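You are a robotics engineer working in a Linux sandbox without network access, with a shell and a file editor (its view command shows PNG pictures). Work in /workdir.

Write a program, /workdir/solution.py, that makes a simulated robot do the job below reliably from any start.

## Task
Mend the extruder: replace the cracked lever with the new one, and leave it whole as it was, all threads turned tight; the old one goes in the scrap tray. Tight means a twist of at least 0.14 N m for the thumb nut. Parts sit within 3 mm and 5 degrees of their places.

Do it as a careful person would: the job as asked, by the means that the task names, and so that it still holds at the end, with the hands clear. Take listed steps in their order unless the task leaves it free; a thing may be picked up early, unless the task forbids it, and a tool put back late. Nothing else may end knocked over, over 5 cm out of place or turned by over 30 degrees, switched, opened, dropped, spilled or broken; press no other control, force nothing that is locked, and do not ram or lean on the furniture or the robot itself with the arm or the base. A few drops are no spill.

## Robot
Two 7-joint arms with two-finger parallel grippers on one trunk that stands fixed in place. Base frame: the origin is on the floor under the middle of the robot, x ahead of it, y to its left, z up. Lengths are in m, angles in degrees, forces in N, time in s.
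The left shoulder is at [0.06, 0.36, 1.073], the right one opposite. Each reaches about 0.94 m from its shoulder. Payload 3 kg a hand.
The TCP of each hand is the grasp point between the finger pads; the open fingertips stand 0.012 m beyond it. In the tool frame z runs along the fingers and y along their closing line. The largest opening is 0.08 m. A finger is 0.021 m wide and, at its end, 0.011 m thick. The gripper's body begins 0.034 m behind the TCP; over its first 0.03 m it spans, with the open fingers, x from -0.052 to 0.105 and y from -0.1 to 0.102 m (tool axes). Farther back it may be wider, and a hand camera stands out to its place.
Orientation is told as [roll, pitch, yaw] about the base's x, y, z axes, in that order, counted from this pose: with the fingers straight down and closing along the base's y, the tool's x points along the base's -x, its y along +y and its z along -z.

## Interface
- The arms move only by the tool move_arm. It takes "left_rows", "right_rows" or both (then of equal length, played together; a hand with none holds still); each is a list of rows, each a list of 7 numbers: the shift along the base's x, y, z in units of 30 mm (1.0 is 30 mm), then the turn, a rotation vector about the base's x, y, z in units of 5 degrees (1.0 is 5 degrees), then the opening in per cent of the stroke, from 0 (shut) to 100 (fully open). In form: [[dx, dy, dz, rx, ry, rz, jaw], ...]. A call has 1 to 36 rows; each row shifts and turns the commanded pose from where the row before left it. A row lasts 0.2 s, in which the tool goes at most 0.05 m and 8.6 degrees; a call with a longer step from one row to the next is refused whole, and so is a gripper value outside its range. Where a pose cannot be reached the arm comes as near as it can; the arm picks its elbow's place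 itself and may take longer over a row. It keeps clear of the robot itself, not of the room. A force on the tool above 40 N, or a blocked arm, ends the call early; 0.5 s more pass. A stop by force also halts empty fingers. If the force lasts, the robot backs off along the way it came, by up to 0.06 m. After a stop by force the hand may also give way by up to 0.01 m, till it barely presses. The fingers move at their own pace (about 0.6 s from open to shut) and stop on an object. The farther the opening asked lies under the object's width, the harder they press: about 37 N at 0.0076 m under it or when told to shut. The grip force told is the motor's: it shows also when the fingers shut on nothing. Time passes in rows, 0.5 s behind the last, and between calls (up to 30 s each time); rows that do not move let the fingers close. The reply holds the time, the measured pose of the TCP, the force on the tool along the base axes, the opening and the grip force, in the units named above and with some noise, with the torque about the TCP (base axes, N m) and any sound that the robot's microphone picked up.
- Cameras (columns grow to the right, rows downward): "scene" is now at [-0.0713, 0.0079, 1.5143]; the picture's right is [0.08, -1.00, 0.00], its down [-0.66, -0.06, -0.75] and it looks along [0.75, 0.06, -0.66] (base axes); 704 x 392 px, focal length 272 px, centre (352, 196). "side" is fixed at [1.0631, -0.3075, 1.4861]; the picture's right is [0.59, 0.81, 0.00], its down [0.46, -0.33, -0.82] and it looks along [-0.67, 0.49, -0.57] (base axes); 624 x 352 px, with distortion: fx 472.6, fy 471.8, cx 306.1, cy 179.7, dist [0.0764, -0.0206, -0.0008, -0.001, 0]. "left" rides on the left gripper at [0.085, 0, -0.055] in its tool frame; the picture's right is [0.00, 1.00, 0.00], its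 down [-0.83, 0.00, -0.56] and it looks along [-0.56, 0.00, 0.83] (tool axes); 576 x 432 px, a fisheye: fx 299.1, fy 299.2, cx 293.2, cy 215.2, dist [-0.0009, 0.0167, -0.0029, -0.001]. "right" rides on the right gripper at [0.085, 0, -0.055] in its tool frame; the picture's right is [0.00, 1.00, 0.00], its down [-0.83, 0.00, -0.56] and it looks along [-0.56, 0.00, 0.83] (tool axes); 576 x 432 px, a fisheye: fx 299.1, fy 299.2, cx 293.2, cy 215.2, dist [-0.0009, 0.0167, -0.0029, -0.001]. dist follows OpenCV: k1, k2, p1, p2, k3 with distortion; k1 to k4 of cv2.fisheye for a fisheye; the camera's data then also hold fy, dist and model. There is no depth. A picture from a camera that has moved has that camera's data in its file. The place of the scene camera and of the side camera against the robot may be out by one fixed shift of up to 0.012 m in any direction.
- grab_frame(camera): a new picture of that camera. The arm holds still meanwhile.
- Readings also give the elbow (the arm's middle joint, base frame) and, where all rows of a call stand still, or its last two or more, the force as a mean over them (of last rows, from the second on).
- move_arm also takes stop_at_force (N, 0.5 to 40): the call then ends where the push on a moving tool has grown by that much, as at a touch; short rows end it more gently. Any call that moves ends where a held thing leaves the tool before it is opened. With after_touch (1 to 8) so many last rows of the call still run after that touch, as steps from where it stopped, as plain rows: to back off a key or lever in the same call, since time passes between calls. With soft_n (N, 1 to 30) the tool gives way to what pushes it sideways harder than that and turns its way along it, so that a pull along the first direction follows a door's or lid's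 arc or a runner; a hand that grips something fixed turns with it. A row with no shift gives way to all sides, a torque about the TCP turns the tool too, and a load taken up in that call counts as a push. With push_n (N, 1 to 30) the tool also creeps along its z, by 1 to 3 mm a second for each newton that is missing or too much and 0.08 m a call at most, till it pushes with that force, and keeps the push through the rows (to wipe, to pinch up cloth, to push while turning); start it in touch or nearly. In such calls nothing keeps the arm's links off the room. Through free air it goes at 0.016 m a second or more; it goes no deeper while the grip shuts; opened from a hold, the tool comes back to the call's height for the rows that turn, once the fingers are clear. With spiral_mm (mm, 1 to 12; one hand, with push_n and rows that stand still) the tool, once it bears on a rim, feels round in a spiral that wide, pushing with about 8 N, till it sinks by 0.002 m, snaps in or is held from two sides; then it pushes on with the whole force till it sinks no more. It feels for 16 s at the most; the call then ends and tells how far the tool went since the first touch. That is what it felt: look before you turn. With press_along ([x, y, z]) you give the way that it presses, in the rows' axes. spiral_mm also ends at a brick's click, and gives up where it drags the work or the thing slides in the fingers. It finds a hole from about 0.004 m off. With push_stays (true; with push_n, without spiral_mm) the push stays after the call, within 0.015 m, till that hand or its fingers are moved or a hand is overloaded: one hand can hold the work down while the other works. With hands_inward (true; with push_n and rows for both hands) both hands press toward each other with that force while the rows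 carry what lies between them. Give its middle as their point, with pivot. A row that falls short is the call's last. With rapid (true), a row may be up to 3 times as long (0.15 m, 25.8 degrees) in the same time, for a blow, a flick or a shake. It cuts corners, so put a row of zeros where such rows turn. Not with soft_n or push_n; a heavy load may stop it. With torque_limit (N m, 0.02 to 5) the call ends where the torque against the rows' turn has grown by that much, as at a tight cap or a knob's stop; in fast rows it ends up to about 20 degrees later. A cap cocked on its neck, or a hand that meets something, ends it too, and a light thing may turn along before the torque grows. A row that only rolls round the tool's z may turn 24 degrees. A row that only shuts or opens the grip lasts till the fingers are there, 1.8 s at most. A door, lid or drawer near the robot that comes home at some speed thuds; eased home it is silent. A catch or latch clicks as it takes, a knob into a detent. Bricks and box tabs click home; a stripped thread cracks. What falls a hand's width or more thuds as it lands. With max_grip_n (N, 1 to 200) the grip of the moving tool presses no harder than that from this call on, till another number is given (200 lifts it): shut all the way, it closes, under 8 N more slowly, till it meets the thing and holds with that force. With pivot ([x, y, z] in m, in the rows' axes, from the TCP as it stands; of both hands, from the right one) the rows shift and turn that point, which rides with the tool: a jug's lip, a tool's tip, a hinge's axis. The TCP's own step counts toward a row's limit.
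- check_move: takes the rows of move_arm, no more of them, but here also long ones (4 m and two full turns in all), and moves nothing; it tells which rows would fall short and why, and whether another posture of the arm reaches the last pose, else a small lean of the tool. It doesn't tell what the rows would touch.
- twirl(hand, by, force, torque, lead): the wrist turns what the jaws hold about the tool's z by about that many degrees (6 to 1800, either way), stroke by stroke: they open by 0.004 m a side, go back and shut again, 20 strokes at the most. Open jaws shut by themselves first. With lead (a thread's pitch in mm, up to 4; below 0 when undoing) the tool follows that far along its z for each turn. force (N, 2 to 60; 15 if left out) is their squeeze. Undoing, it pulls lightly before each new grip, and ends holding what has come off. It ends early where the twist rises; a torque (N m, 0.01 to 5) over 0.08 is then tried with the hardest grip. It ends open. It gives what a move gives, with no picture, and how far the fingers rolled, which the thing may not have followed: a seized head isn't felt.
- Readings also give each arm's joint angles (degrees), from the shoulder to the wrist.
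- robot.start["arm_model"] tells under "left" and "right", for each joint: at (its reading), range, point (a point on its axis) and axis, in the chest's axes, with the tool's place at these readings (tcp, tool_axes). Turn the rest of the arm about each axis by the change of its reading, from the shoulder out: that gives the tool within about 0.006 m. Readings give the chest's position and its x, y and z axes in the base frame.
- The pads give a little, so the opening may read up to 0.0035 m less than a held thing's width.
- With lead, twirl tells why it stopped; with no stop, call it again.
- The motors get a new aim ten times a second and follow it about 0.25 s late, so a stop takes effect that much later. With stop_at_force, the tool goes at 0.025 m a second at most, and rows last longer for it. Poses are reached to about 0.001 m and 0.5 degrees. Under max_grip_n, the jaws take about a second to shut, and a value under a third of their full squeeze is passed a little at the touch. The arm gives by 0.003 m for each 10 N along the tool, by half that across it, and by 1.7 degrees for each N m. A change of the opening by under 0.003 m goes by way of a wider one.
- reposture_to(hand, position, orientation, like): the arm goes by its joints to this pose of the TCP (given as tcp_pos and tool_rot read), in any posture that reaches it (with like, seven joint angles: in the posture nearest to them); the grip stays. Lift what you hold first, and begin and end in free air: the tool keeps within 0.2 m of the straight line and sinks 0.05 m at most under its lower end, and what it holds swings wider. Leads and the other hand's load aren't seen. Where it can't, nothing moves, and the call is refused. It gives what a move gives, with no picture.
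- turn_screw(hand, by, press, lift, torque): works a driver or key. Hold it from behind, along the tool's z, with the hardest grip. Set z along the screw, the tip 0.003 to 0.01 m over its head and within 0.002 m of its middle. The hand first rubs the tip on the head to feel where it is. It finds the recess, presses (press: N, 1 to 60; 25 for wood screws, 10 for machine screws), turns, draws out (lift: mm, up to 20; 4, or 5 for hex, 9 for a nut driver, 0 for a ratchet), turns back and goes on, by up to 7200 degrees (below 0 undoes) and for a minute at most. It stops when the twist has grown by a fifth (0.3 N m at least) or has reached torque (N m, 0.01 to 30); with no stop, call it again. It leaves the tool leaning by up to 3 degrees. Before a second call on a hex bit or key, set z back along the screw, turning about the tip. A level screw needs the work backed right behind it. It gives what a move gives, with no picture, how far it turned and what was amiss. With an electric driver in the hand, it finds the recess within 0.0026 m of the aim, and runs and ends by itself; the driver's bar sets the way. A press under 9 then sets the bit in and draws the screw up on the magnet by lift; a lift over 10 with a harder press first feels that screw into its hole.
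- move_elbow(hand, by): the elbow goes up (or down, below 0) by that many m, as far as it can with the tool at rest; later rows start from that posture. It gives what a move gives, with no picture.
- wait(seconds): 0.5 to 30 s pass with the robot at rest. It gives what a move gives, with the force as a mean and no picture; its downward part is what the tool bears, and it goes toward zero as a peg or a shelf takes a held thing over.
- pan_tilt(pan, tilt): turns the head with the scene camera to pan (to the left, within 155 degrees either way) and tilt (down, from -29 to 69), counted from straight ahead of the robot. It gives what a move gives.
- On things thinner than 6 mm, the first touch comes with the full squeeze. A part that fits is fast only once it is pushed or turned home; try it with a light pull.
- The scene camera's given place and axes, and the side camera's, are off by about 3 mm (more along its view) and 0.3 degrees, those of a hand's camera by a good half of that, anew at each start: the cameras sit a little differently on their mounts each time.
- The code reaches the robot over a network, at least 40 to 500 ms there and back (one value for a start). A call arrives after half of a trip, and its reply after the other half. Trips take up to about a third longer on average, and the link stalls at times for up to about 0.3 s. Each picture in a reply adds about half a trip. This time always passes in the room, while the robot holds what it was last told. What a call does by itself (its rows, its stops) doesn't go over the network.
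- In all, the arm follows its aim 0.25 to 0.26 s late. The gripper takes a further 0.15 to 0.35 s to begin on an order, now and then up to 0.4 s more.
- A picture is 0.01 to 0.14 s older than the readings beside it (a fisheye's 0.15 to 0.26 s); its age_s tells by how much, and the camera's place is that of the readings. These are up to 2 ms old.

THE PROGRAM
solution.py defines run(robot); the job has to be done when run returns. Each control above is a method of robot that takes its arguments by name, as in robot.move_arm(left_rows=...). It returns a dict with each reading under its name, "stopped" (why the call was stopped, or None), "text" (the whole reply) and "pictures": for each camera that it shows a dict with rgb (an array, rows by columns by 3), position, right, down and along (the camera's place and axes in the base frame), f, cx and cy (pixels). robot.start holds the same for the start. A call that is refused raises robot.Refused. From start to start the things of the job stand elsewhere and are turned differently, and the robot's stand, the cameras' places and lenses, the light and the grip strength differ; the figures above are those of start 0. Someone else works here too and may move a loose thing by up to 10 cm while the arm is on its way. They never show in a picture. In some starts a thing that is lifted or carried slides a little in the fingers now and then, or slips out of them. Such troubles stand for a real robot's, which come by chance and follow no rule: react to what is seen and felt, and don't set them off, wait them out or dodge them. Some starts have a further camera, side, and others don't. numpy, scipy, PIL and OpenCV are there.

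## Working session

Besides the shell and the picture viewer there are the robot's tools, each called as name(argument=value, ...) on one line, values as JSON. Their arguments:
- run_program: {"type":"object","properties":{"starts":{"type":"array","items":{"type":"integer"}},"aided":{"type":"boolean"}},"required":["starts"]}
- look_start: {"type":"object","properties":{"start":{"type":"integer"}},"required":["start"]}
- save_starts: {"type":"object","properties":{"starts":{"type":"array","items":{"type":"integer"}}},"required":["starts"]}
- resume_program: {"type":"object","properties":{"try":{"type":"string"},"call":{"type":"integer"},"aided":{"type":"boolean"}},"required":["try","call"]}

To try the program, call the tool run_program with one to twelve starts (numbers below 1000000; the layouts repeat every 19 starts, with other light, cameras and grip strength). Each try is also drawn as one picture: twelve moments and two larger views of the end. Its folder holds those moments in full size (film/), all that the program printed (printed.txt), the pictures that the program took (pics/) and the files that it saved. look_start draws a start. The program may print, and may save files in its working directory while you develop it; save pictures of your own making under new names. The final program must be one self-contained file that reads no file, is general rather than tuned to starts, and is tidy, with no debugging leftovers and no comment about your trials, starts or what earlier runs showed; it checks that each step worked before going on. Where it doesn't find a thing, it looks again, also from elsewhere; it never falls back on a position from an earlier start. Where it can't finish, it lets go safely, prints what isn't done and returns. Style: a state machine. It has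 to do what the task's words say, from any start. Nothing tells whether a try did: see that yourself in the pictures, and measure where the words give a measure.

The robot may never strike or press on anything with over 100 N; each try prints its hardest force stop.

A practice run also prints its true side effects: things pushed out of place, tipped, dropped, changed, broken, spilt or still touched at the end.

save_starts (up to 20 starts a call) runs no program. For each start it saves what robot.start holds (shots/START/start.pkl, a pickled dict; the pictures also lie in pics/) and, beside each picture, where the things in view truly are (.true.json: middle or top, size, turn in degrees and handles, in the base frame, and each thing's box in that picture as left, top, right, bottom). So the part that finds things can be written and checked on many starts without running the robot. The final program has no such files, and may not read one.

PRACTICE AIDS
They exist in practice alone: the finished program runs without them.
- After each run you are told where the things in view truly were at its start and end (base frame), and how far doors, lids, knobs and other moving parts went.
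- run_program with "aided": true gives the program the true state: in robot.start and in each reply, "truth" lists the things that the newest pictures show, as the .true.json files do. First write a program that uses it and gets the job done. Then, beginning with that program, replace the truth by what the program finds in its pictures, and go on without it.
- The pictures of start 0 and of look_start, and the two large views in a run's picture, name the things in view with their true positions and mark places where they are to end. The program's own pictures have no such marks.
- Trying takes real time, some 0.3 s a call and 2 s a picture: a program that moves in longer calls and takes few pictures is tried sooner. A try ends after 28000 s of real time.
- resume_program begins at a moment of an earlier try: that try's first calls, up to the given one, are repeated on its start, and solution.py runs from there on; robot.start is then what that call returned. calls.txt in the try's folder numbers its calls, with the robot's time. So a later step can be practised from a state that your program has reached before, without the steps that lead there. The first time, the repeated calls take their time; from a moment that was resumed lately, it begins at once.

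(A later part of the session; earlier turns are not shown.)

```bash
cd /workdir; ls; ls dev; wc -l src/*; cat dev/build.sh; cat src/00_head.py src/10_geometry.py src/20_shapes.py
```

```text
dev
pics
runs
shots
solution.py
src
src_bak_ctx4
src_bak_ctx5a
start0
v
base.py
base2.py
build.sh
chroma.py
col.py
e1.py
e2.py
e3.py
e4.py
e5.py
e6.py
e7.py
e8.py
e9.py
ed.py
geo.py
hooks.py
lay.py
lib.py
slip.py
t1.py
t10.py
t11.py
t12.py
t13.py
t14.py
t15.py
t16.py
t17.py
t18.py
t19.py
t2.py
t20.py
t21.py
t22.py
t23.py
t24.py
t25.py
t26.py
t3.py
t4.py
t5.py
t6.py
t7.py
t8.py
t9.py
twists.py
view.py
    8 src/00_head.py
   87 src/10_geometry.py
  160 src/20_shapes.py
  388 src/30_vision.py
  173 src/40_arm.py
  425 src/50_bench.py
  430 src/60_worker.py
  260 src/70_job.py
 1931 total
#!/bin/bash
cd /workdir; cat src/*.py > solution.py
[ "$1" = dev ] && cat dev/hooks.py >> solution.py
[ -n "$2" ] && cat $2 >> solution.py
python3 -c "import ast;ast.parse(open('solution.py').read())" && wc -l solution.py
"""Mends the extruder: the cracked lever goes in the scrap tray and the new one takes its place.

The things are found by fitting their shapes to the hand cameras' pictures. A
state machine undoes the thumb nuts, lifts the cover, swaps the levers, refits
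the cover and tightens the nuts. Each step is checked by sight or by feel; one
that did not work is taken up again from what is then seen.
"""

import collections
import enum
import functools
import heapq
import itertools
import math

import cv2
import numpy as np
from scipy import ndimage
from scipy.spatial import ConvexHull
from scipy.spatial.transform import Rotation

MM = 0.001
UP = np.array([0.0, 0.0, 1.0])
FINGERS_DOWN = np.diag([-1.0, 1.0, -1.0, 1.0])


# ---------------------------------------------------------------------------
# Poses (4 x 4 matrices; lengths in m, angles in degrees)
# ---------------------------------------------------------------------------

def pose(shift=(0, 0, 0), turn=(0, 0, 0)):
    """The pose with this place and this rotation vector."""
    result = np.eye(4)
    result[:3, :3] = cv2.Rodrigues(np.radians(np.array(turn, float)))[0]
    result[:3, 3] = shift
    return result


def flat(x, y, z, yaw=0.0):
    return pose((x, y, z), (0, 0, yaw))


def inverse(frame):
    result = np.eye(4)
    result[:3, :3] = frame[:3, :3].T
    result[:3, 3] = -frame[:3, :3].T @ frame[:3, 3]
    return result


def apply(frame, points):
    return np.asarray(points, float) @ frame[:3, :3].T + frame[:3, 3]


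def raised(frame, height):
    return flat(0, 0, height) @ frame


def unit(vectors):
    return vectors / np.maximum(np.linalg.norm(vectors, axis=-1, keepdims=True), 1e-12)


def wrap(angle):
    return (angle + 180) % 360 - 180


def yaw_of(frame):
    return math.degrees(math.atan2(frame[1, 0], frame[0, 0]))


def lean_of(frame):
    return math.degrees(math.acos(np.clip(frame[2, 2], -1, 1)))


def turn_between(start, end):
    """The rotation vector, in base axes, that turns one pose into the other."""
    return Rotation.from_matrix(end[:3, :3] @ start[:3, :3].T).as_rotvec(degrees=True)


def apart(first, second):
    """The level distance between two poses."""
    return float(np.linalg.norm(first[:2, 3] - second[:2, 3]))


def angle_between(start, end):
    return float(np.linalg.norm(turn_between(start, end)))


def about(point, turn):
    """The motion that turns things about a point."""
    return flat(*point) @ pose(turn=turn) @ flat(*-np.asarray(point))


def ramp(value, low, high):
    return np.clip((value - low) / (high - low), 0, 1)


# ---------------------------------------------------------------------------
# Shapes: every thing is a few upright convex prisms (measures in mm)
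# ---------------------------------------------------------------------------

def disc(x, y, radius, corners=24):
    angle = np.arange(corners) * 2 * np.pi / corners
    return np.stack([x + radius * np.cos(angle), y + radius * np.sin(angle)], 1)


def box(x0, x1, y0, y1, radius=0.0):
    """Points whose hull is a rectangle with rounded corners."""
    return np.vstack([disc(x, y, radius, 16) for x in (x0 + radius, x1 - radius) for y in (y0 + radius, y1 - radius)])


class Solid:
    """One convex piece. Only pieces with a colour are fitted to pictures."""

    colour = None

    def __init__(self, corners):
        self.corners = np.array(corners, float) * MM
        planes = np.unique(ConvexHull(self.corners).equations.round(6), axis=0)
        self.normals, self.offsets = planes[:, :3], -planes[:, 3]

    def entry(self, eyes, rays, margin=0.0):
        """How far each ray goes before it enters the piece, grown by a margin."""
        slope = rays @ self.normals.T
        slope[slope == 0] = 1e-12
        length = (self.offsets + margin - eyes @ self.normals.T) / slope
        near = np.where(slope < 0, length, 0).max(1)
        far = np.where(slope > 0, length, np.inf).min(1)
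        return np.where(near < far, near, np.inf)

    def distance(self, points):
        """A lower bound of each point's distance, below zero inside."""
        return (points @ self.normals.T - self.offsets).max(1)

    def room_to(self, other, offset):
        """A lower bound of the distance to another piece, whose pose in this one's axes is given."""
        return max((apply(frame, second.corners) @ first.normals.T - first.offsets).min(0).max()
                   for first, second, frame in ((self, other, offset), (other, self, inverse(offset))))


class Prism(Solid):
    """An upright piece. Round holes are given by middle and radius; a rib shows by its shaded walls."""

    def __init__(self, outline, z0, z1, colour=None, holes=(), is_rib=False):
        outline = np.array(outline, float)
        outline = outline[cv2.convexHull(outline.astype(np.float32), returnPoints=False)[:, 0]]
        super().__init__([(x, y, z) for x, y in outline for z in (z0, z1)])
        self.outline, self.z0, self.z1 = outline * MM, z0 * MM, z1 * MM
        self.colour, self.holes, self.is_rib = colour, np.array(holes, float).reshape(-1, 3) * MM, is_rib
        self.edges = self._sample_edges()

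    def _sample_edges(self):
        """Points on the edges, each with the normals of its two faces."""
        samples, sides = [], np.roll(self.outline, -1, 0) - self.outline
        walls = unit(np.c_[sides[:, 1], -sides[:, 0], np.zeros(len(sides))])
        count = max(1, round((self.z1 - self.z0) / (2 * MM)))
        heights = self.z0 + (np.arange(count) + 0.5) / count * (self.z1 - self.z0)
        for index, (corner, side) in enumerate(zip(self.outline, sides)):
            count = max(1, round(np.linalg.norm(side) / (2 * MM)))
            for share in (np.arange(count) + 0.5) / count:
                x, y = corner + share * side
                samples.append(((x, y, self.z1), UP, walls[index]))
                samples.append(((x, y, self.z0), -UP, walls[index]))
            samples += [((*corner, z), walls[index - 1], walls[index]) for z in heights]
        return np.array(samples).transpose(1, 0, 2)

    def shifted(self, x, y, z):
        return Prism(self.outline / MM + (x, y), self.z0 / MM + z, self.z1 / MM + z,
                     self.colour, self.holes / MM + (x, y, 0))

    def rims(self, z):
        """Points round the holes at this height, with the ways into the holes."""
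        ring = np.c_[disc(0, 0, 1, 16), np.zeros(16)]
        points = [(x, y, z) + radius * ring for x, y, radius in self.holes]
        return np.reshape(points, (-1, 3)), np.tile(-ring, (len(self.holes), 1))


def corners_of(shape):
    return np.vstack([piece.corners for piece in shape])


def middle_of(shape):
    corners = corners_of(shape)
    return (corners.min(0) + corners.max(0)) / 2


def lying(shape, roll):
    """The place of a shape that rests on a level plane, rolled about its x, over the origin."""
    turned = pose(turn=(roll, 0, 0))
    corners = apply(turned, corners_of(shape))
    x, y, _ = apply(turned, middle_of(shape))
    return flat(-x, -y, -corners[:, 2].min()) @ turned


# The extruder's origin lies on the bench, under the middle of the cover.
STUDS = ((-30, -16), (30, -16))
PIVOT = (-20, 15)
NUT_SEATS = [(*stud, 73) for stud in STUDS]
COVER_SEAT = (0, 0, 67)
LEVER_SEAT = (*PIVOT, 54)
LEAD, THREAD_LENGTH = 0.8 * MM, 3.3 * MM

# Upside down, the cover lies on its rib and one edge, tipped by this angle.
COVER_TIPS = 16.6

FRAME = [
    Prism(box(-55, 55, -45, 45, 5), 0, 6),
    Prism(box(-30, 30, -26, 26), 6, 48),
    Prism(box(-40, 40, -28, 28, 6), 48.3, 54, "green"),
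    Prism(box(-37, -10, -2.5, 5.5), 54, 64, "green"),
    Prism(box(-45, -37, -2.5, 5.5), 55, 63),
    Prism(disc(0, -4, 6), 54, 66),
    Prism(box(17, 26, -8, 8), 54, 65),
    Prism(disc(21.5, 23.5, 2, 8), 54, 66),
    Prism(disc(*PIVOT, 2.5, 8), 54, 66),
    *[Prism(disc(*stud, 5.8), 54, 67, "green") for stud in STUDS],
    *[Prism(disc(*stud, 2.3, 8), 67, 78) for stud in STUDS],
]
COVER = [
    Prism(box(-40, 40, -28, 28, 6), 0, 6, "green", [(0, -4, 7), *[(*stud, 3) for stud in STUDS]]),
    Prism(box(-17.8, 17.8, 8.2, 19.8), 6, 16.8, "green", is_rib=True),
]
NUT = [Prism(disc(0, 0, 9.85, 10), 0, 12, "grey", [(0, 0, 2.5)])]
TRAY = [Prism(box(-59.5, 59.5, -37.4, 37.4, 9.2), 4.4, 20.8, "red"), Prism(box(-50, 50, -28, 28), 0, 4)]
TRAY_HALF, TRAY_FLOOR = np.array([60, 37.5]) * MM, 4 * MM
TRAY_WALLS = [Prism(box(*side), 0, 22) for side in (
    (-60, -56, -37, 37), (56, 60, -37, 37), (-60, 60, -37.5, -33.5), (-60, 60, 33.5, 37.5))]


def lever_shape(colour):
    """Hub with its bore, bar and idler bearing; the origin is on the bore's axis."""
    return [Prism(disc(0, 0, 7.3), 0, 12, colour, [(0, 0, 3.1)]),
            Prism([*disc(78, 0, 5.45), (4, 5.45), (4, -5.45)], 0, 12, colour),
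            Prism(disc(21, -5.3, 6.3), 3, 9, "grey")]


OLD_LEVER, NEW_LEVER = lever_shape("yellow"), lever_shape("orange")
EXTRUDER = FRAME + [piece.shifted(*seat) for shape, seat in (
    (COVER, COVER_SEAT), (OLD_LEVER, LEVER_SEAT), (NUT, NUT_SEATS[0]), (NUT, NUT_SEATS[1])) for piece in shape]

# The hand, in the tool's axes: its body, its camera and the wrist.
HAND_BODY = [
    Solid([(side * x, y, z) for side in (1, -1) for x, y, z in (
        (33, -98, -34), (33, 98, -34), (44, -75, -42), (45, 0, -42),
        *[(x, y, z) for z in (-53, -120) for x, y in ((30, -107), (51, -78), (53, 10), (45, 75), (30, 104))])]),
    Prism(box(50, 106, -22, 22), -120, -36),
    Prism(disc(0, 0, 70, 8), -300, -100),
]


@functools.lru_cache(maxsize=None)
def finger_shape(*gaps_mm):
    """The two fingers at an opening, or all the room that they sweep between two."""
    profile = ((0, 12), (0, -9), (8, -34), (27, -34), (27, -22), (13.5, 12))
    return [Solid([(x, side * (gap / 2 + y), z) for gap in gaps_mm for x in (-10.5, 10.5) for y, z in profile])
            for side in (1, -1)]
```

```bash
cd /workdir; cat src/30_vision.py
```

```text
# ---------------------------------------------------------------------------
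# Pictures
# ---------------------------------------------------------------------------

class Picture:
    """One picture with its camera and the share of each colour at each pixel."""

    def __init__(self, data, arm=None):
        self.data, self.arm = data, arm
        self.rgb = data["rgb"].astype(np.float32)
        self.told = np.eye(4)
        self.told[:3] = np.c_[data["right"], data["down"], data["along"], data["position"]]
        self.told[:3, :3] = Rotation.from_matrix(self.told[:3, :3]).as_matrix()
        self.valid = np.ones(self.rgb.shape[:2], np.float32)
        if arm:
            self.tool, self.fingers = arm.tool, finger_shape(round(arm.gap / MM))
            self.valid, self.body = self._hand_masks()
        self.share = self._colours()

    @property
    def camera(self):
        return self.told @ self.arm.mount if self.arm else self.told

    def _hand_masks(self):
        """The pixels that surely show the room, and some that surely show the gripper's grey body."""
        rows, columns = np.indices(self.rgb.shape[:2])
        across, down = columns - self.data["cx"], rows - self.data["cy"]
        in_lens, below_rim = np.hypot(across, down) < 305, rows - 410 + 0.00075 * across ** 2
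        return (in_lens & (below_rim < 0)).astype(np.float32), (below_rim > 30) & (np.hypot(across, down) < 285)

    def _colours(self):
        """Colours are told against that of the wooden bench."""
        level = np.log(cv2.GaussianBlur(self.rgb, (0, 0), 0.7) + 8)
        red, blue = level[..., 0] - level[..., 1], level[..., 2] - level[..., 1]
        wood = np.array([0.1, -0.26])
        if self.arm:
            wood += np.median(red[self.body]), np.median(blue[self.body])
        for width in (0.2, 0.14):
            near = (np.hypot(red - wood[0], blue - wood[1]) < width) & (level[..., 1] > 4.7) & (self.valid > 0)
            if near.mean() > 0.02:
                wood = np.array([np.median(red[near]), np.median(blue[near])])
        if self.arm:
            self.arm.woods.append(wood)
            wood = np.median(self.arm.woods, 0)
        red, blue = (red - wood[0]).astype(np.float32), (blue - wood[1]).astype(np.float32)
        self.chroma = red, blue
        return {
            "green": ramp(-red, 0.2, 0.36) * ramp(-blue, -0.12, 0.02),
            "orange": ramp(red, 0.11, 0.21) * ramp(-blue - red / 2, -0.28, -0.19) * ramp(-red, -0.75, -0.6),
            "yellow": ramp(-blue - np.abs(red + 0.02), 0.13, 0.31) * ramp(-np.abs(red), -0.24, -0.14),
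            "red": ramp(red, 0.3, 0.48) * ramp(blue, -0.1, 0.03),
            "grey": ramp(blue, 0.06, 0.16) * ramp(-np.abs(red + 0.08), -0.2, -0.12),
            "wood": ramp(-np.abs(red - 0.02), -0.18, -0.12) * ramp(-np.abs(blue + 0.06), -0.24, -0.18),
        }

    def pixels(self, rays):
        """Where rays, given in the camera's axes, fall in the picture."""
        data = self.data
        x, y, z = np.moveaxis(rays, -1, 0)
        k = data.get("dist")
        if data.get("model") == "fisheye":
            radius = np.hypot(x, y) + 1e-12
            angle = np.minimum(np.arctan2(radius, z), 1.4)
            square = angle * angle
            scale = angle * (1 + square * (k[0] + square * (k[1] + square * (k[2] + square * k[3])))) / radius
        else:
            scale = 1 / np.maximum(z, 1e-6)
        return np.stack([data["cx"] + data["f"] * x * scale, data["cy"] + data.get("fy", data["f"]) * y * scale], -1)

    def sample(self, layer, rays):
        """A layer of the picture along a two-dimensional array of rays."""
        spots = np.clip(self.pixels(rays), -9, 9999).astype(np.float32)
        return cv2.remap(layer, spots[..., 0], spots[..., 1], cv2.INTER_LINEAR)

    def first_hits(self, rays, scene):
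        """For rays in the camera's axes: the first piece that each meets, or None."""
        if self.arm:
            scene = scene + [(self.fingers, self.tool)]
        pieces, lengths = [None], [np.full(len(rays), 99.0)]
        for shape, place in scene:
            camera = inverse(place) @ self.camera
            local = rays @ camera[:3, :3].T
            pieces += shape
            lengths += [piece.entry(camera[:3, 3], local) for piece in shape]
        return pieces, np.argmin(lengths, 0)


# ---------------------------------------------------------------------------
# Fitting shapes to the edges in pictures
# ---------------------------------------------------------------------------

PIXEL = 1 / 299.0
EDGE_WEIGHT = 0.5
EDGE_BIAS = 0.15
Edges = collections.namedtuple("Edges", "points planes worth wanted")

# Quality is the share of a shape's edges that lie where they should; evidence is those less the missing ones.
Fit = collections.namedtuple("Fit", "place quality evidence")
NO_FIT = Fit(None, 0.0, 0.0)


def visible_edges(picture, shape, place, scene):
    """The points on a shape's edges that the picture should show.

    Yields the piece, whether they lie within its outline, the points, their rays
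    and the ways across the edge, off the piece's face (both in the camera's axes).
    """
    view = inverse(picture.camera) @ place
    eye = inverse(view)[:3, 3]
    groups = []
    for piece in shape:
        if piece.colour:
            points, first, second = piece.edges
            facing = [((eye - points) * face).sum(1) > 0 for face in (first, second)]
            on_end = facing[0] & (first[:, 2] != 0)
            end_shines = piece.colour == "grey" and on_end.any() and abs(place[2, 2]) > 0.5
            edges = points, np.cross(first, second), np.where(on_end[:, None], second, first + second)
            groups.append((piece, False, *np.array(edges)[:, on_end if end_shines else facing[0] != facing[1]]))
            if piece.is_rib:
                groups.append((piece, True, *np.array(edges)[:, on_end & facing[1] & (first[:, 2] > 0)]))
            if len(piece.holes) and on_end.any():
                points, inward = piece.rims(points[on_end][0, 2])
                groups.append((piece, True, points, np.cross(UP, inward), inward))
    for piece, is_inner, points, along, outward in filter(lambda group: len(group[2]), groups):
        rays = unit(points - eye)
        across = unit(np.cross(along, rays))
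        across *= np.sign((across * outward).sum(1, keepdims=True))
        rays, across = rays @ view[:3, :3].T, across @ view[:3, :3].T
        probes = rays + np.array([-2.5, -0.7, 0.7, 3.5])[:, None, None] * PIXEL * across
        pieces, hits = picture.first_hits(probes.reshape(-1, 3), scene)
        hits = hits.reshape(4, -1)
        alike = np.array([bool(other) and other.colour == piece.colour for other in pieces])[hits]
        own = np.array([other is piece for other in pieces])[hits]
        if is_inner:
            keep = own.all(0)
        elif piece.colour == "grey":
            keep = own[:2].all(0)
        else:
            keep = own[1] & alike[0] & ~alike[2:].any(0)
        if keep.any():
            keep &= picture.sample(picture.valid, probes).min(0) > 0.99
        if keep.any():
            yield piece, is_inner, points[keep], rays[keep], across[keep]


def measure_edges(picture, shape, place, scene, reach):
    """Looks for each visible edge within `reach` pixels of where it should be.

    Gives the points that were found, for each the normal of the plane of sight
    in which it was seen and its worth, and the worth of all that were looked
    for. Small features are worth nearly as much as long outlines.
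    """
    found, planes, worth, wanted = [np.zeros((0, 3))], [np.zeros((0, 3))], [], 0.0
    steps = np.arange(-2 * reach - 6, 2 * reach + 7) / 2
    middle = slice(6, -6)
    for piece, is_inner, points, rays, across in visible_edges(picture, shape, place, scene):
        line = rays[:, None] + steps[:, None] * PIXEL * across[:, None]
        colour = picture.sample(picture.rgb, line)
        slope = np.linalg.norm(np.roll(colour, 1, 1) - np.roll(colour, -1, 1), axis=2)
        share = picture.sample(picture.share[piece.colour], line)
        light = colour.sum(2) + 30

        def inside(values):
            return (values[:, 1:-11] + values[:, 2:-10] + values[:, 3:-9]) / 3

        def outside(values):
            return (values[:, 9:-3] + values[:, 10:-2] + values[:, 11:-1]) / 3

        likely = inside(share) - outside(share)
        if is_inner or piece.colour == "grey":
            darker = ramp(1 - outside(light) / inside(light), 0.05, 0.3)
            likely = np.maximum(likely, darker * (1 if is_inner else inside(share)))
        peak = (slope[:, middle] >= slope[:, 5:-7]) & (slope[:, middle] > slope[:, 7:-5])
        score = peak * likely * np.sqrt(slope[:, middle]) / (1 + (steps[middle] / (reach + 1)) ** 2)
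        best, row = score.argmax(1), np.arange(len(points))
        faintest = np.clip(0.025 * light[row, best + 6], 3, 8)
        good = (likely[row, best] > 0.4) & (slope[row, best + 6] > faintest) & peak[row, best]
        before, top, after = (slope[row, best + 6 + k] for k in (-1, 0, 1))
        shift = steps[best + 6] + 0.25 * (after - before) / np.maximum(2 * top - before - after, 1e-6)
        found.append(points[good])
        planes.append(unit(across - (shift * PIXEL)[:, None] * rays)[good])
        worth += [1 / (len(points) + 15)] * good.sum()
        wanted += len(points) / (len(points) + 15)
    return Edges(np.vstack(found), np.vstack(planes), np.array(worth), wanted)


def misses(view, edges):
    """By how many pixels the points, seen under this view, miss their edges."""
    return (unit(apply(view, edges.points)) * edges.planes).sum(1) / PIXEL


def judge(place, seen, errors):
    """How well the edges that were looked for bear a place out."""
    found = (np.concatenate([edges.worth for edges in seen]) / (1 + (errors / 1.3) ** 4)).sum()
    wanted = max(sum(edges.wanted for edges in seen), 0.8)
    return Fit(place, found / wanted, 2 * found - wanted)


def best_first(fits, least_quality):
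    return sorted((entry for entry in fits if entry.quality > least_quality), key=lambda entry: -entry.evidence)


def settle_values(residuals, values, softness):
    """Robust least squares; the values are scaled so that each has a prior of 0 +- 1."""
    for _ in range(5):
        base = residuals(values)
        slopes = np.array([(residuals(values + 1e-4 * step) - base) / 1e-4 for step in np.eye(len(values))])
        weighted = slopes * (EDGE_WEIGHT / (1 + (base / softness) ** 2))
        values = values - np.linalg.solve(weighted @ slopes.T + np.eye(len(values)), weighted @ base + values)
    return values


def fit(pictures, shape, guess, scene, spread, axes=None, reaches=(8, 4, 2, 2)):
    """Moves a shape onto its edges in the pictures.

    `spread` tells how far off the guess may be: three shifts in mm and three
    turns in degrees, along and about `axes`.
    """
    if axes is None:
        axes = flat(*apply(guess, middle_of(shape)))
    scale = np.array(spread, float) * ([MM] * 3 + [1] * 3)
    local, cameras = inverse(axes) @ guess, [inverse(picture.camera) for picture in pictures]

    def place_for(values):
        return axes @ pose(*(values[:6] * scale).reshape(2, 3)) @ local

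    def residuals(values):
        place = place_for(values)
        errors = [misses(camera @ place, edges) for camera, edges in zip(cameras, seen)]
        return np.concatenate(errors) + values[6] * EDGE_BIAS

    values = np.zeros(7)
    for reach in reaches:
        place = place_for(values)
        seen = [measure_edges(picture, shape, place, scene + [(shape, place)], reach) for picture in pictures]
        values = settle_values(residuals, values, max(0.5, reach / 4))
    return judge(place_for(values), seen, residuals(values))


def calibrate(arm, pictures, shape, guess, spread):
    """Finds how the arm's camera sits on its mount from several views of a level shape.

    `spread` is that of the shape's guessed place, in mm. Gives the shape's fit.
    """
    def mount_and_place(values):
        mount = pose(values[:3] * 2 * MM, values[3:6] * 0.3)
        return mount, guess @ flat(*values[6:9] * spread * MM, values[9] * spread * 0.6)

    def residuals(values):
        mount, place = mount_and_place(values)
        errors = [misses(inverse(picture.told @ mount) @ place, edges) for picture, edges in zip(pictures, seen)]
        return np.concatenate(errors) + values[10] * EDGE_BIAS

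    values = np.zeros(11)
    arm.mount, place = mount_and_place(values)
    for reach in (12, 8, 4, 2, 2):
        seen = [measure_edges(picture, shape, place, [(shape, place)], reach) for picture in pictures]
        values = settle_values(residuals, values, max(0.5, reach / 4))
        arm.mount, place = mount_and_place(values)
    return judge(place, seen, residuals(values))


# ---------------------------------------------------------------------------
# Finding things that lie anywhere
# ---------------------------------------------------------------------------

class Sheet:
    """A level square of cells onto which pictures and shapes are thrown."""

    def __init__(self, middle, half, cell):
        self.cell, self.count = cell, 2 * round(half / cell) + 1
        self.corner = np.array(middle, float) - np.array([1, 1, 0]) * (self.count // 2) * cell

    def point(self, column, row):
        return self.corner + np.stack([column, row, np.zeros_like(row)], -1) * self.cell

    def cells(self, points):
        return (np.asarray(points)[..., :2] - self.corner[:2]) / self.cell

    def read(self, layer, points):
        cells = self.cells(points).astype(np.float32)
        return cv2.remap(layer, cells[..., 0], cells[..., 1], cv2.INTER_LINEAR)

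    def throw(self, picture, layer):
        rows, columns = np.indices((self.count, self.count))
        return picture.sample(layer * picture.valid, apply(inverse(picture.camera), self.point(columns, rows)))

    def sketch(self, eye, scene, colour=None):
        """Where the things show this colour (or show at all) when seen from the eye."""
        canvas = np.zeros((self.count, self.count), np.uint8)
        pieces = [(apply(place, piece.corners), piece) for shape, place in scene for piece in shape]
        for corners, piece in sorted(pieces, key=lambda entry: entry[0][:, 2].max()):
            stretch = (eye[2] - self.corner[2]) / np.maximum(eye[2] - corners[:, 2:], 0.005)
            outline = np.round(self.cells(eye + (corners - eye) * stretch) * 8).astype(np.int32)
            cv2.fillConvexPoly(canvas, cv2.convexHull(outline), int(colour in (None, piece.colour)), shift=3)
        return canvas.astype(np.float32)

    def hidden(self, picture, scene):
        """The cells that known things or the fingers hide in this picture."""
        if picture.arm:
            scene = scene + [(picture.fingers, picture.tool)]
        return cv2.dilate(self.sketch(picture.camera[:3, 3], scene), np.ones((3, 3)))


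def patches(picture, colour, sheet, area, scene, factor):
    """The middles of the patches of a colour whose area is within a factor of this one, the likeliest first."""
    seen = sheet.throw(picture, picture.share[colour]) * (1 - sheet.hidden(picture, scene))
    mask = cv2.morphologyEx((seen > 0.5).astype(np.uint8), cv2.MORPH_OPEN, np.ones((3, 3)))
    mask = cv2.morphologyEx(mask, cv2.MORPH_CLOSE, np.ones((3, 3)))
    _, _, stats, middles = cv2.connectedComponentsWithStats(mask)
    misfit = np.abs(np.log(stats[1:, cv2.CC_STAT_AREA] * sheet.cell ** 2 / area))
    return [sheet.point(*middles[1 + index]) for index in np.argsort(misfit) if misfit[index] < math.log(factor)]


def likely_places(picture, colour, shape, posture, patch, floor, yaws, scene, count):
    """The places on the floor near a patch at which a shape in this posture best matches the colour."""
    radius = np.abs(apply(posture, corners_of([piece for piece in shape if piece.colour]))[:, :2]).max()
    inner, outer = (Sheet(patch, radius * share + 0.012, 0.001) for share in (1.4, 2.1))
    shown = outer.throw(picture, np.ones_like(picture.valid)) * (1 - outer.hidden(picture, scene))
    evidence = (2 * outer.throw(picture, picture.share[colour]) - 1) * shown
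    found = []
    for yaw in yaws:
        place = flat(patch[0], patch[1], floor, yaw)
        drawn = inner.sketch(picture.camera[:3, 3], [(shape, place @ posture)], colour)
        scores = cv2.matchTemplate(evidence, drawn - 0.5 * (cv2.dilate(drawn, np.ones((7, 7))) - drawn), cv2.TM_CCORR)
        _, score, _, cell = cv2.minMaxLoc(scores)
        shift = (np.array(cell) - (outer.count - inner.count) / 2) * outer.cell
        found.append((score, flat(*shift, 0) @ place))
    best = []
    for _, place in sorted(found, key=lambda entry: -entry[0]):
        if len(best) < count and all(abs(wrap(yaw_of(place) - yaw_of(other))) > 15 for other in best):
            best.append(place)
    return [place @ posture for place in best]


def votes_for(pictures, colour, points):
    """How well the pictures agree that each of a two-dimensional array of points has a colour."""
    return np.mean([picture.sample(picture.share[colour] * picture.valid, apply(inverse(picture.camera), points))
                    for picture in pictures], 0)


def lumps(pictures, colour, floor, volume, scene):
    """The middles of the lumps of a colour near a point of the floor, those of about this volume first.

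    Lumps that known things account for are left out; what has no colour counts as grey.
    """
    grid = floor + np.moveaxis(np.mgrid[0.003:0.1:0.003, -0.15:0.15:0.003, -0.15:0.15:0.003], 0, -1)[..., ::-1]
    filled = np.array([votes_for(pictures, colour, layer) > 0.7 for layer in grid])
    explained = np.zeros(filled.sum())
    for picture in pictures if filled.any() else ():
        pieces, hits = picture.first_hits(unit(apply(inverse(picture.camera), grid[filled])), scene)
        explained += np.array([bool(piece) and (piece.colour or "grey") == colour for piece in pieces])[hits]
    filled[filled] = explained < len(pictures) - 1
    labels, _ = ndimage.label(ndimage.binary_dilation(filled))
    misfit = np.abs(np.log((np.bincount(labels[filled], minlength=1) + 0.01) * 0.003 ** 3 / volume))
    return [grid[filled & (labels == label)].mean(0) for label in np.argsort(misfit) if misfit[label] < 3]


def likely_poses(pictures, colour, shape, middle, roll, yaws):
    """The leaning poses near a middle in which a shape, so rolled, best fills its colour in the pictures."""
    inner = np.vstack([piece.edges[0][::5] for piece in shape if piece.colour == colour]) - middle_of(shape)
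    shifts = middle + 4 * MM * np.array(list(itertools.product((0, -1, 1), repeat=3)))
    turns = [flat(0, 0, 0, yaw) @ pose(turn=(0, pitch, 0)) @ pose(turn=(roll + tilt, 0, 0))
             for pitch in (0, -12, 12, -25, 25, -40, 40) for tilt in (0, -20, 20, -40, 40) for yaw in yaws]
    points = np.array([apply(turn, 0.9 * inner) for turn in turns])
    scores = np.array([votes_for(pictures, colour, points + shift).mean(1) for shift in shifts])
    best = []
    for index in np.argsort(-scores.max(0).round(2), kind="stable"):
        if len(best) < 4 and all(angle_between(turns[index], other) > 25 for other in best):
            best.append(flat(*shifts[scores[:, index].argmax()]) @ turns[index] @ flat(*-middle_of(shape)))
    return best


def extruder_in(picture):
    """The best fit of the closed extruder to a picture, on a bench of unknown height."""
    found = [NO_FIT]
    eye = picture.camera[:3, 3]
    for depth in np.geomspace(0.17, 0.5, 10):
        sheet = Sheet(eye - depth * UP, 1.8 * depth, 0.003)
        for patch in patches(picture, "green", sheet, 4700e-6, [], 1.3)[:2]:
            for guess in likely_places(picture, "green", EXTRUDER, np.eye(4), patch, patch[2] - 0.07,
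                                       range(0, 360, 10), [], 1):
                for half_turn in (0, 180):
                    found.append(fit([picture], EXTRUDER, guess @ flat(0, 0, 0, half_turn), [],
                                     (20, 20, 20, 0, 0, 8), reaches=(4, 3, 2)))
    return max(found, key=lambda entry: entry.quality)
```

```bash
cd /workdir; cat src/40_arm.py
```

```text
# ---------------------------------------------------------------------------
# Arms
# ---------------------------------------------------------------------------

STROKE = 0.08
ROW_SHIFT, ROW_TURN, MOST_ROWS = 0.03, 5.0, 36
STEEPEST_TURN, STEEPEST_ROLL = 8.2, 23.5
WRIST_MIDDLE, WRIST_SPAN = -57.0, 147.0
WRIST_BEHIND, WRIST_ASIDE, WRIST_REACH = 0.207, 0.088, 0.714


class Setback(Exception):
    """A step did not work out."""


def lean_and_yaw(tool):
    """Splits a tool's orientation into a lean from fingers down and the yaw that follows it."""
    axis = np.cross(-UP, tool[:3, 2])
    lean = unit(axis) * math.degrees(math.atan2(np.linalg.norm(axis), -tool[2, 2]))
    yaw = yaw_of(pose(turn=-lean) @ tool @ FINGERS_DOWN)
    return apply(flat(0, 0, 0, -yaw), lean), yaw


class Arm:
    """One arm with its gripper and its camera."""

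    def __init__(self, robot, side):
        self.robot, self.side, self.reply = robot, side, robot.start
        self.sense = 1 if side == "left" else -1
        model = robot.start["arm_model"][side]
        self.shoulder = np.dot(model["point"][1], robot.start["chest axes"]) + robot.start["chest position"]
        self.wrist_range = model["range"][6]
        self.opening = STROKE
        self.mount, self.calibrated, self.woods = np.eye(4), False, []

    def reading(self, name):
        return np.array(self.reply[f"{self.side}_{name}"], float)

    @property
    def tool(self):
        turn = Rotation.from_euler("xyz", self.reading("tool_rot"), degrees=True).as_rotvec(degrees=True)
        return pose(self.reading("tcp_pos"), turn) @ FINGERS_DOWN

    @property
    def gap(self):
        return float(self.reading("finger_gap"))

    @property
    def wrist(self):
        return float(self.reading("joint angles")[6])

    def posture(self, tools):
        """For tool poses: the last joint's angle with the elbow up, and how far the arm is stretched."""
        along, ahead = tools[..., :3, 2], -tools[..., :3, 0]
        flange = tools[..., :3, 3] - WRIST_BEHIND * along - self.shoulder
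        forearm = unit(flange * (1, 1, 0)) - 0.3 * UP
        radial = unit(forearm - (forearm * along).sum(-1, keepdims=True) * along)
        angle = np.degrees(np.arctan2((np.cross(ahead, radial) * along).sum(-1), (radial * ahead).sum(-1)))
        wrist = WRIST_MIDDLE + wrap(self.sense * angle - WRIST_MIDDLE)
        return wrist, np.linalg.norm(flange - WRIST_ASIDE * radial, axis=-1)

    def strain(self, tools):
        """How awkward tool poses are for this arm; infinite where it can't take them."""
        wrist, reach = self.posture(tools)
        wound = np.abs(wrist - WRIST_MIDDLE)
        cost = 0.5 * ramp(reach, 0.55, WRIST_REACH) + 2 * ramp(reach, 0.68, WRIST_REACH)
        cost = cost + 0.2 * wound / WRIST_SPAN + 2 * ramp(wound, WRIST_SPAN - 25, WRIST_SPAN)
        return np.where((reach < WRIST_REACH) & (wound < WRIST_SPAN) & (tools[..., 2, 2] < -0.35), cost, np.inf)

    def within_reach(self, tool):
        """The tool pose, drawn towards the shoulder if the arm is too short for it."""
        excess = max(0, self.posture(tool)[1] - WRIST_REACH)
        return flat(*1.1 * excess * unit((self.shoulder - tool[:3, 3]) * (1, 1, 0))) @ tool

    def room(self, way):
        """How far the wrist can turn anticlockwise (way 1) or clockwise (way -1), seen from above."""
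        low, high = self.wrist_range
        return high - 16 - self.wrist if way * self.sense > 0 else self.wrist - low - 20

    def holds(self, width):
        return -2.8 * MM < self.gap - width < 1.8 * MM

    def is_at(self, target):
        return np.linalg.norm((self.tool - target)[:3, 3]) < 5 * MM and angle_between(self.tool, target) < 2

    def play(self, poses, **options):
        """Moves from the first pose through the others, as far as it can reach. True if something stopped the arm."""
        jaw = 100 * self.opening / STROKE
        for first in range(0, len(poses) - 1, MOST_ROWS):
            leg = poses[first:first + MOST_ROWS + 1]
            rows = [np.r_[(end - start)[:3, 3] / ROW_SHIFT, turn_between(start, end) / ROW_TURN, jaw].tolist()
                    for start, end in zip(leg, leg[1:])]
            self.reply = self.robot.move_arm(**{f"{self.side}_rows": rows}, **options)
            if self.reply["stopped"] or not self.is_at(leg[-1]):
                break
        return bool(self.reply["stopped"])

    def path_to(self, target, step):
        """A straight path that turns the way for which the wrist has room."""
        start = self.tool
        (lean, yaw), (end_lean, end_yaw) = lean_and_yaw(start), lean_and_yaw(target)
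        wrist, end_wrist = self.posture(start)[0], self.posture(target)[0]
        swing = wrap(end_yaw - yaw)
        if abs(wrap(end_wrist - wrist)) > 20:
            unwinding = self.sense * (end_wrist - self.wrist)
            swing = unwinding + wrap(swing - unwinding)
        shift = (target - start)[:3, 3]
        turn = abs(swing) + np.linalg.norm(end_lean - lean)
        count = max(1, math.ceil(np.linalg.norm(shift) / step), math.ceil(turn / STEEPEST_TURN))
        between = [flat(*start[:3, 3] + share * shift, yaw + share * swing) @ pose(turn=lean + share * (end_lean - lean))
                   @ FINGERS_DOWN for share in np.arange(1, count) / count]
        return [start, *map(self.within_reach, between), target]

    def follow(self, poses, **options):
        """Moves by the steps from each pose to the next, through free air."""
        if self.play(poses, **options):
            raise Setback(self.reply["stopped"])

    def go(self, target, step=0.04, **options):
        """Goes to a pose through free air."""
        for _ in range(2):
            self.follow(self.path_to(target, step), **options)
            if self.is_at(target):
                return
        raise Setback(f"the {self.side} arm did not arrive")

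    def shift(self, vector, step=0.01, rest=0, **options):
        """Shifts the tool and stands still for `rest` rows. True if something stopped it."""
        count = max(1, math.ceil(np.linalg.norm(vector) / step))
        shares = np.r_[np.linspace(0, 1, count + 1), np.ones(rest)]
        return self.play([flat(*share * np.asarray(vector)) @ self.tool for share in shares], **options)

    def roll(self, angle, step=STEEPEST_ROLL, axis=None, rest=0, **options):
        """Turns about the upright through the TCP or another point. True if something stopped it."""
        start = self.tool
        axis = start[:3, 3] if axis is None else axis
        shares = np.r_[np.linspace(0, 1, max(1, math.ceil(abs(angle) / step)) + 1), np.ones(rest)]
        return self.play([about(axis, share * angle * UP) @ start for share in shares], **options)

    def align(self, point, over, within):
        """Brings a point that rides with the tool right over a point of the room."""
        for _ in range(2):
            error = (over - apply(self.tool, point)) * (1, 1, 0)
            if np.linalg.norm(error) < within:
                return
            self.shift(error, rest=1)

    def set_fingers(self, opening, squeeze=200):
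        self.opening = opening
        self.shift(np.zeros(3), max_grip_n=squeeze)

    def is_held_back(self):
        """Rises a little. True if something holds the tool back."""
        return self.shift(0.008 * UP, step=1.5 * MM, stop_at_force=4)

    def feel_round(self):
        """Presses lightly and moves in a small spiral till what it holds sinks in."""
        self.play([self.tool] * 2, push_n=3, spiral_mm=3)

    def look(self):
        self.reply = self.robot.wait(seconds=0.5)
        return Picture(self.robot.grab_frame(camera=self.side)["pictures"][self.side], self)

    def raise_elbow(self):
        """Frees the wrist's range again if the elbow has sunk to the side."""
        if abs(wrap(self.wrist - self.posture(self.tool)[0])) > 16:
            self.reply = self.robot.move_elbow(hand=self.side, by=0.1)

    def park(self):
        self.raise_elbow()
        self.go(flat(*self.shoulder + (0.33, 0.04 * self.sense, 0.18)) @ FINGERS_DOWN)
```

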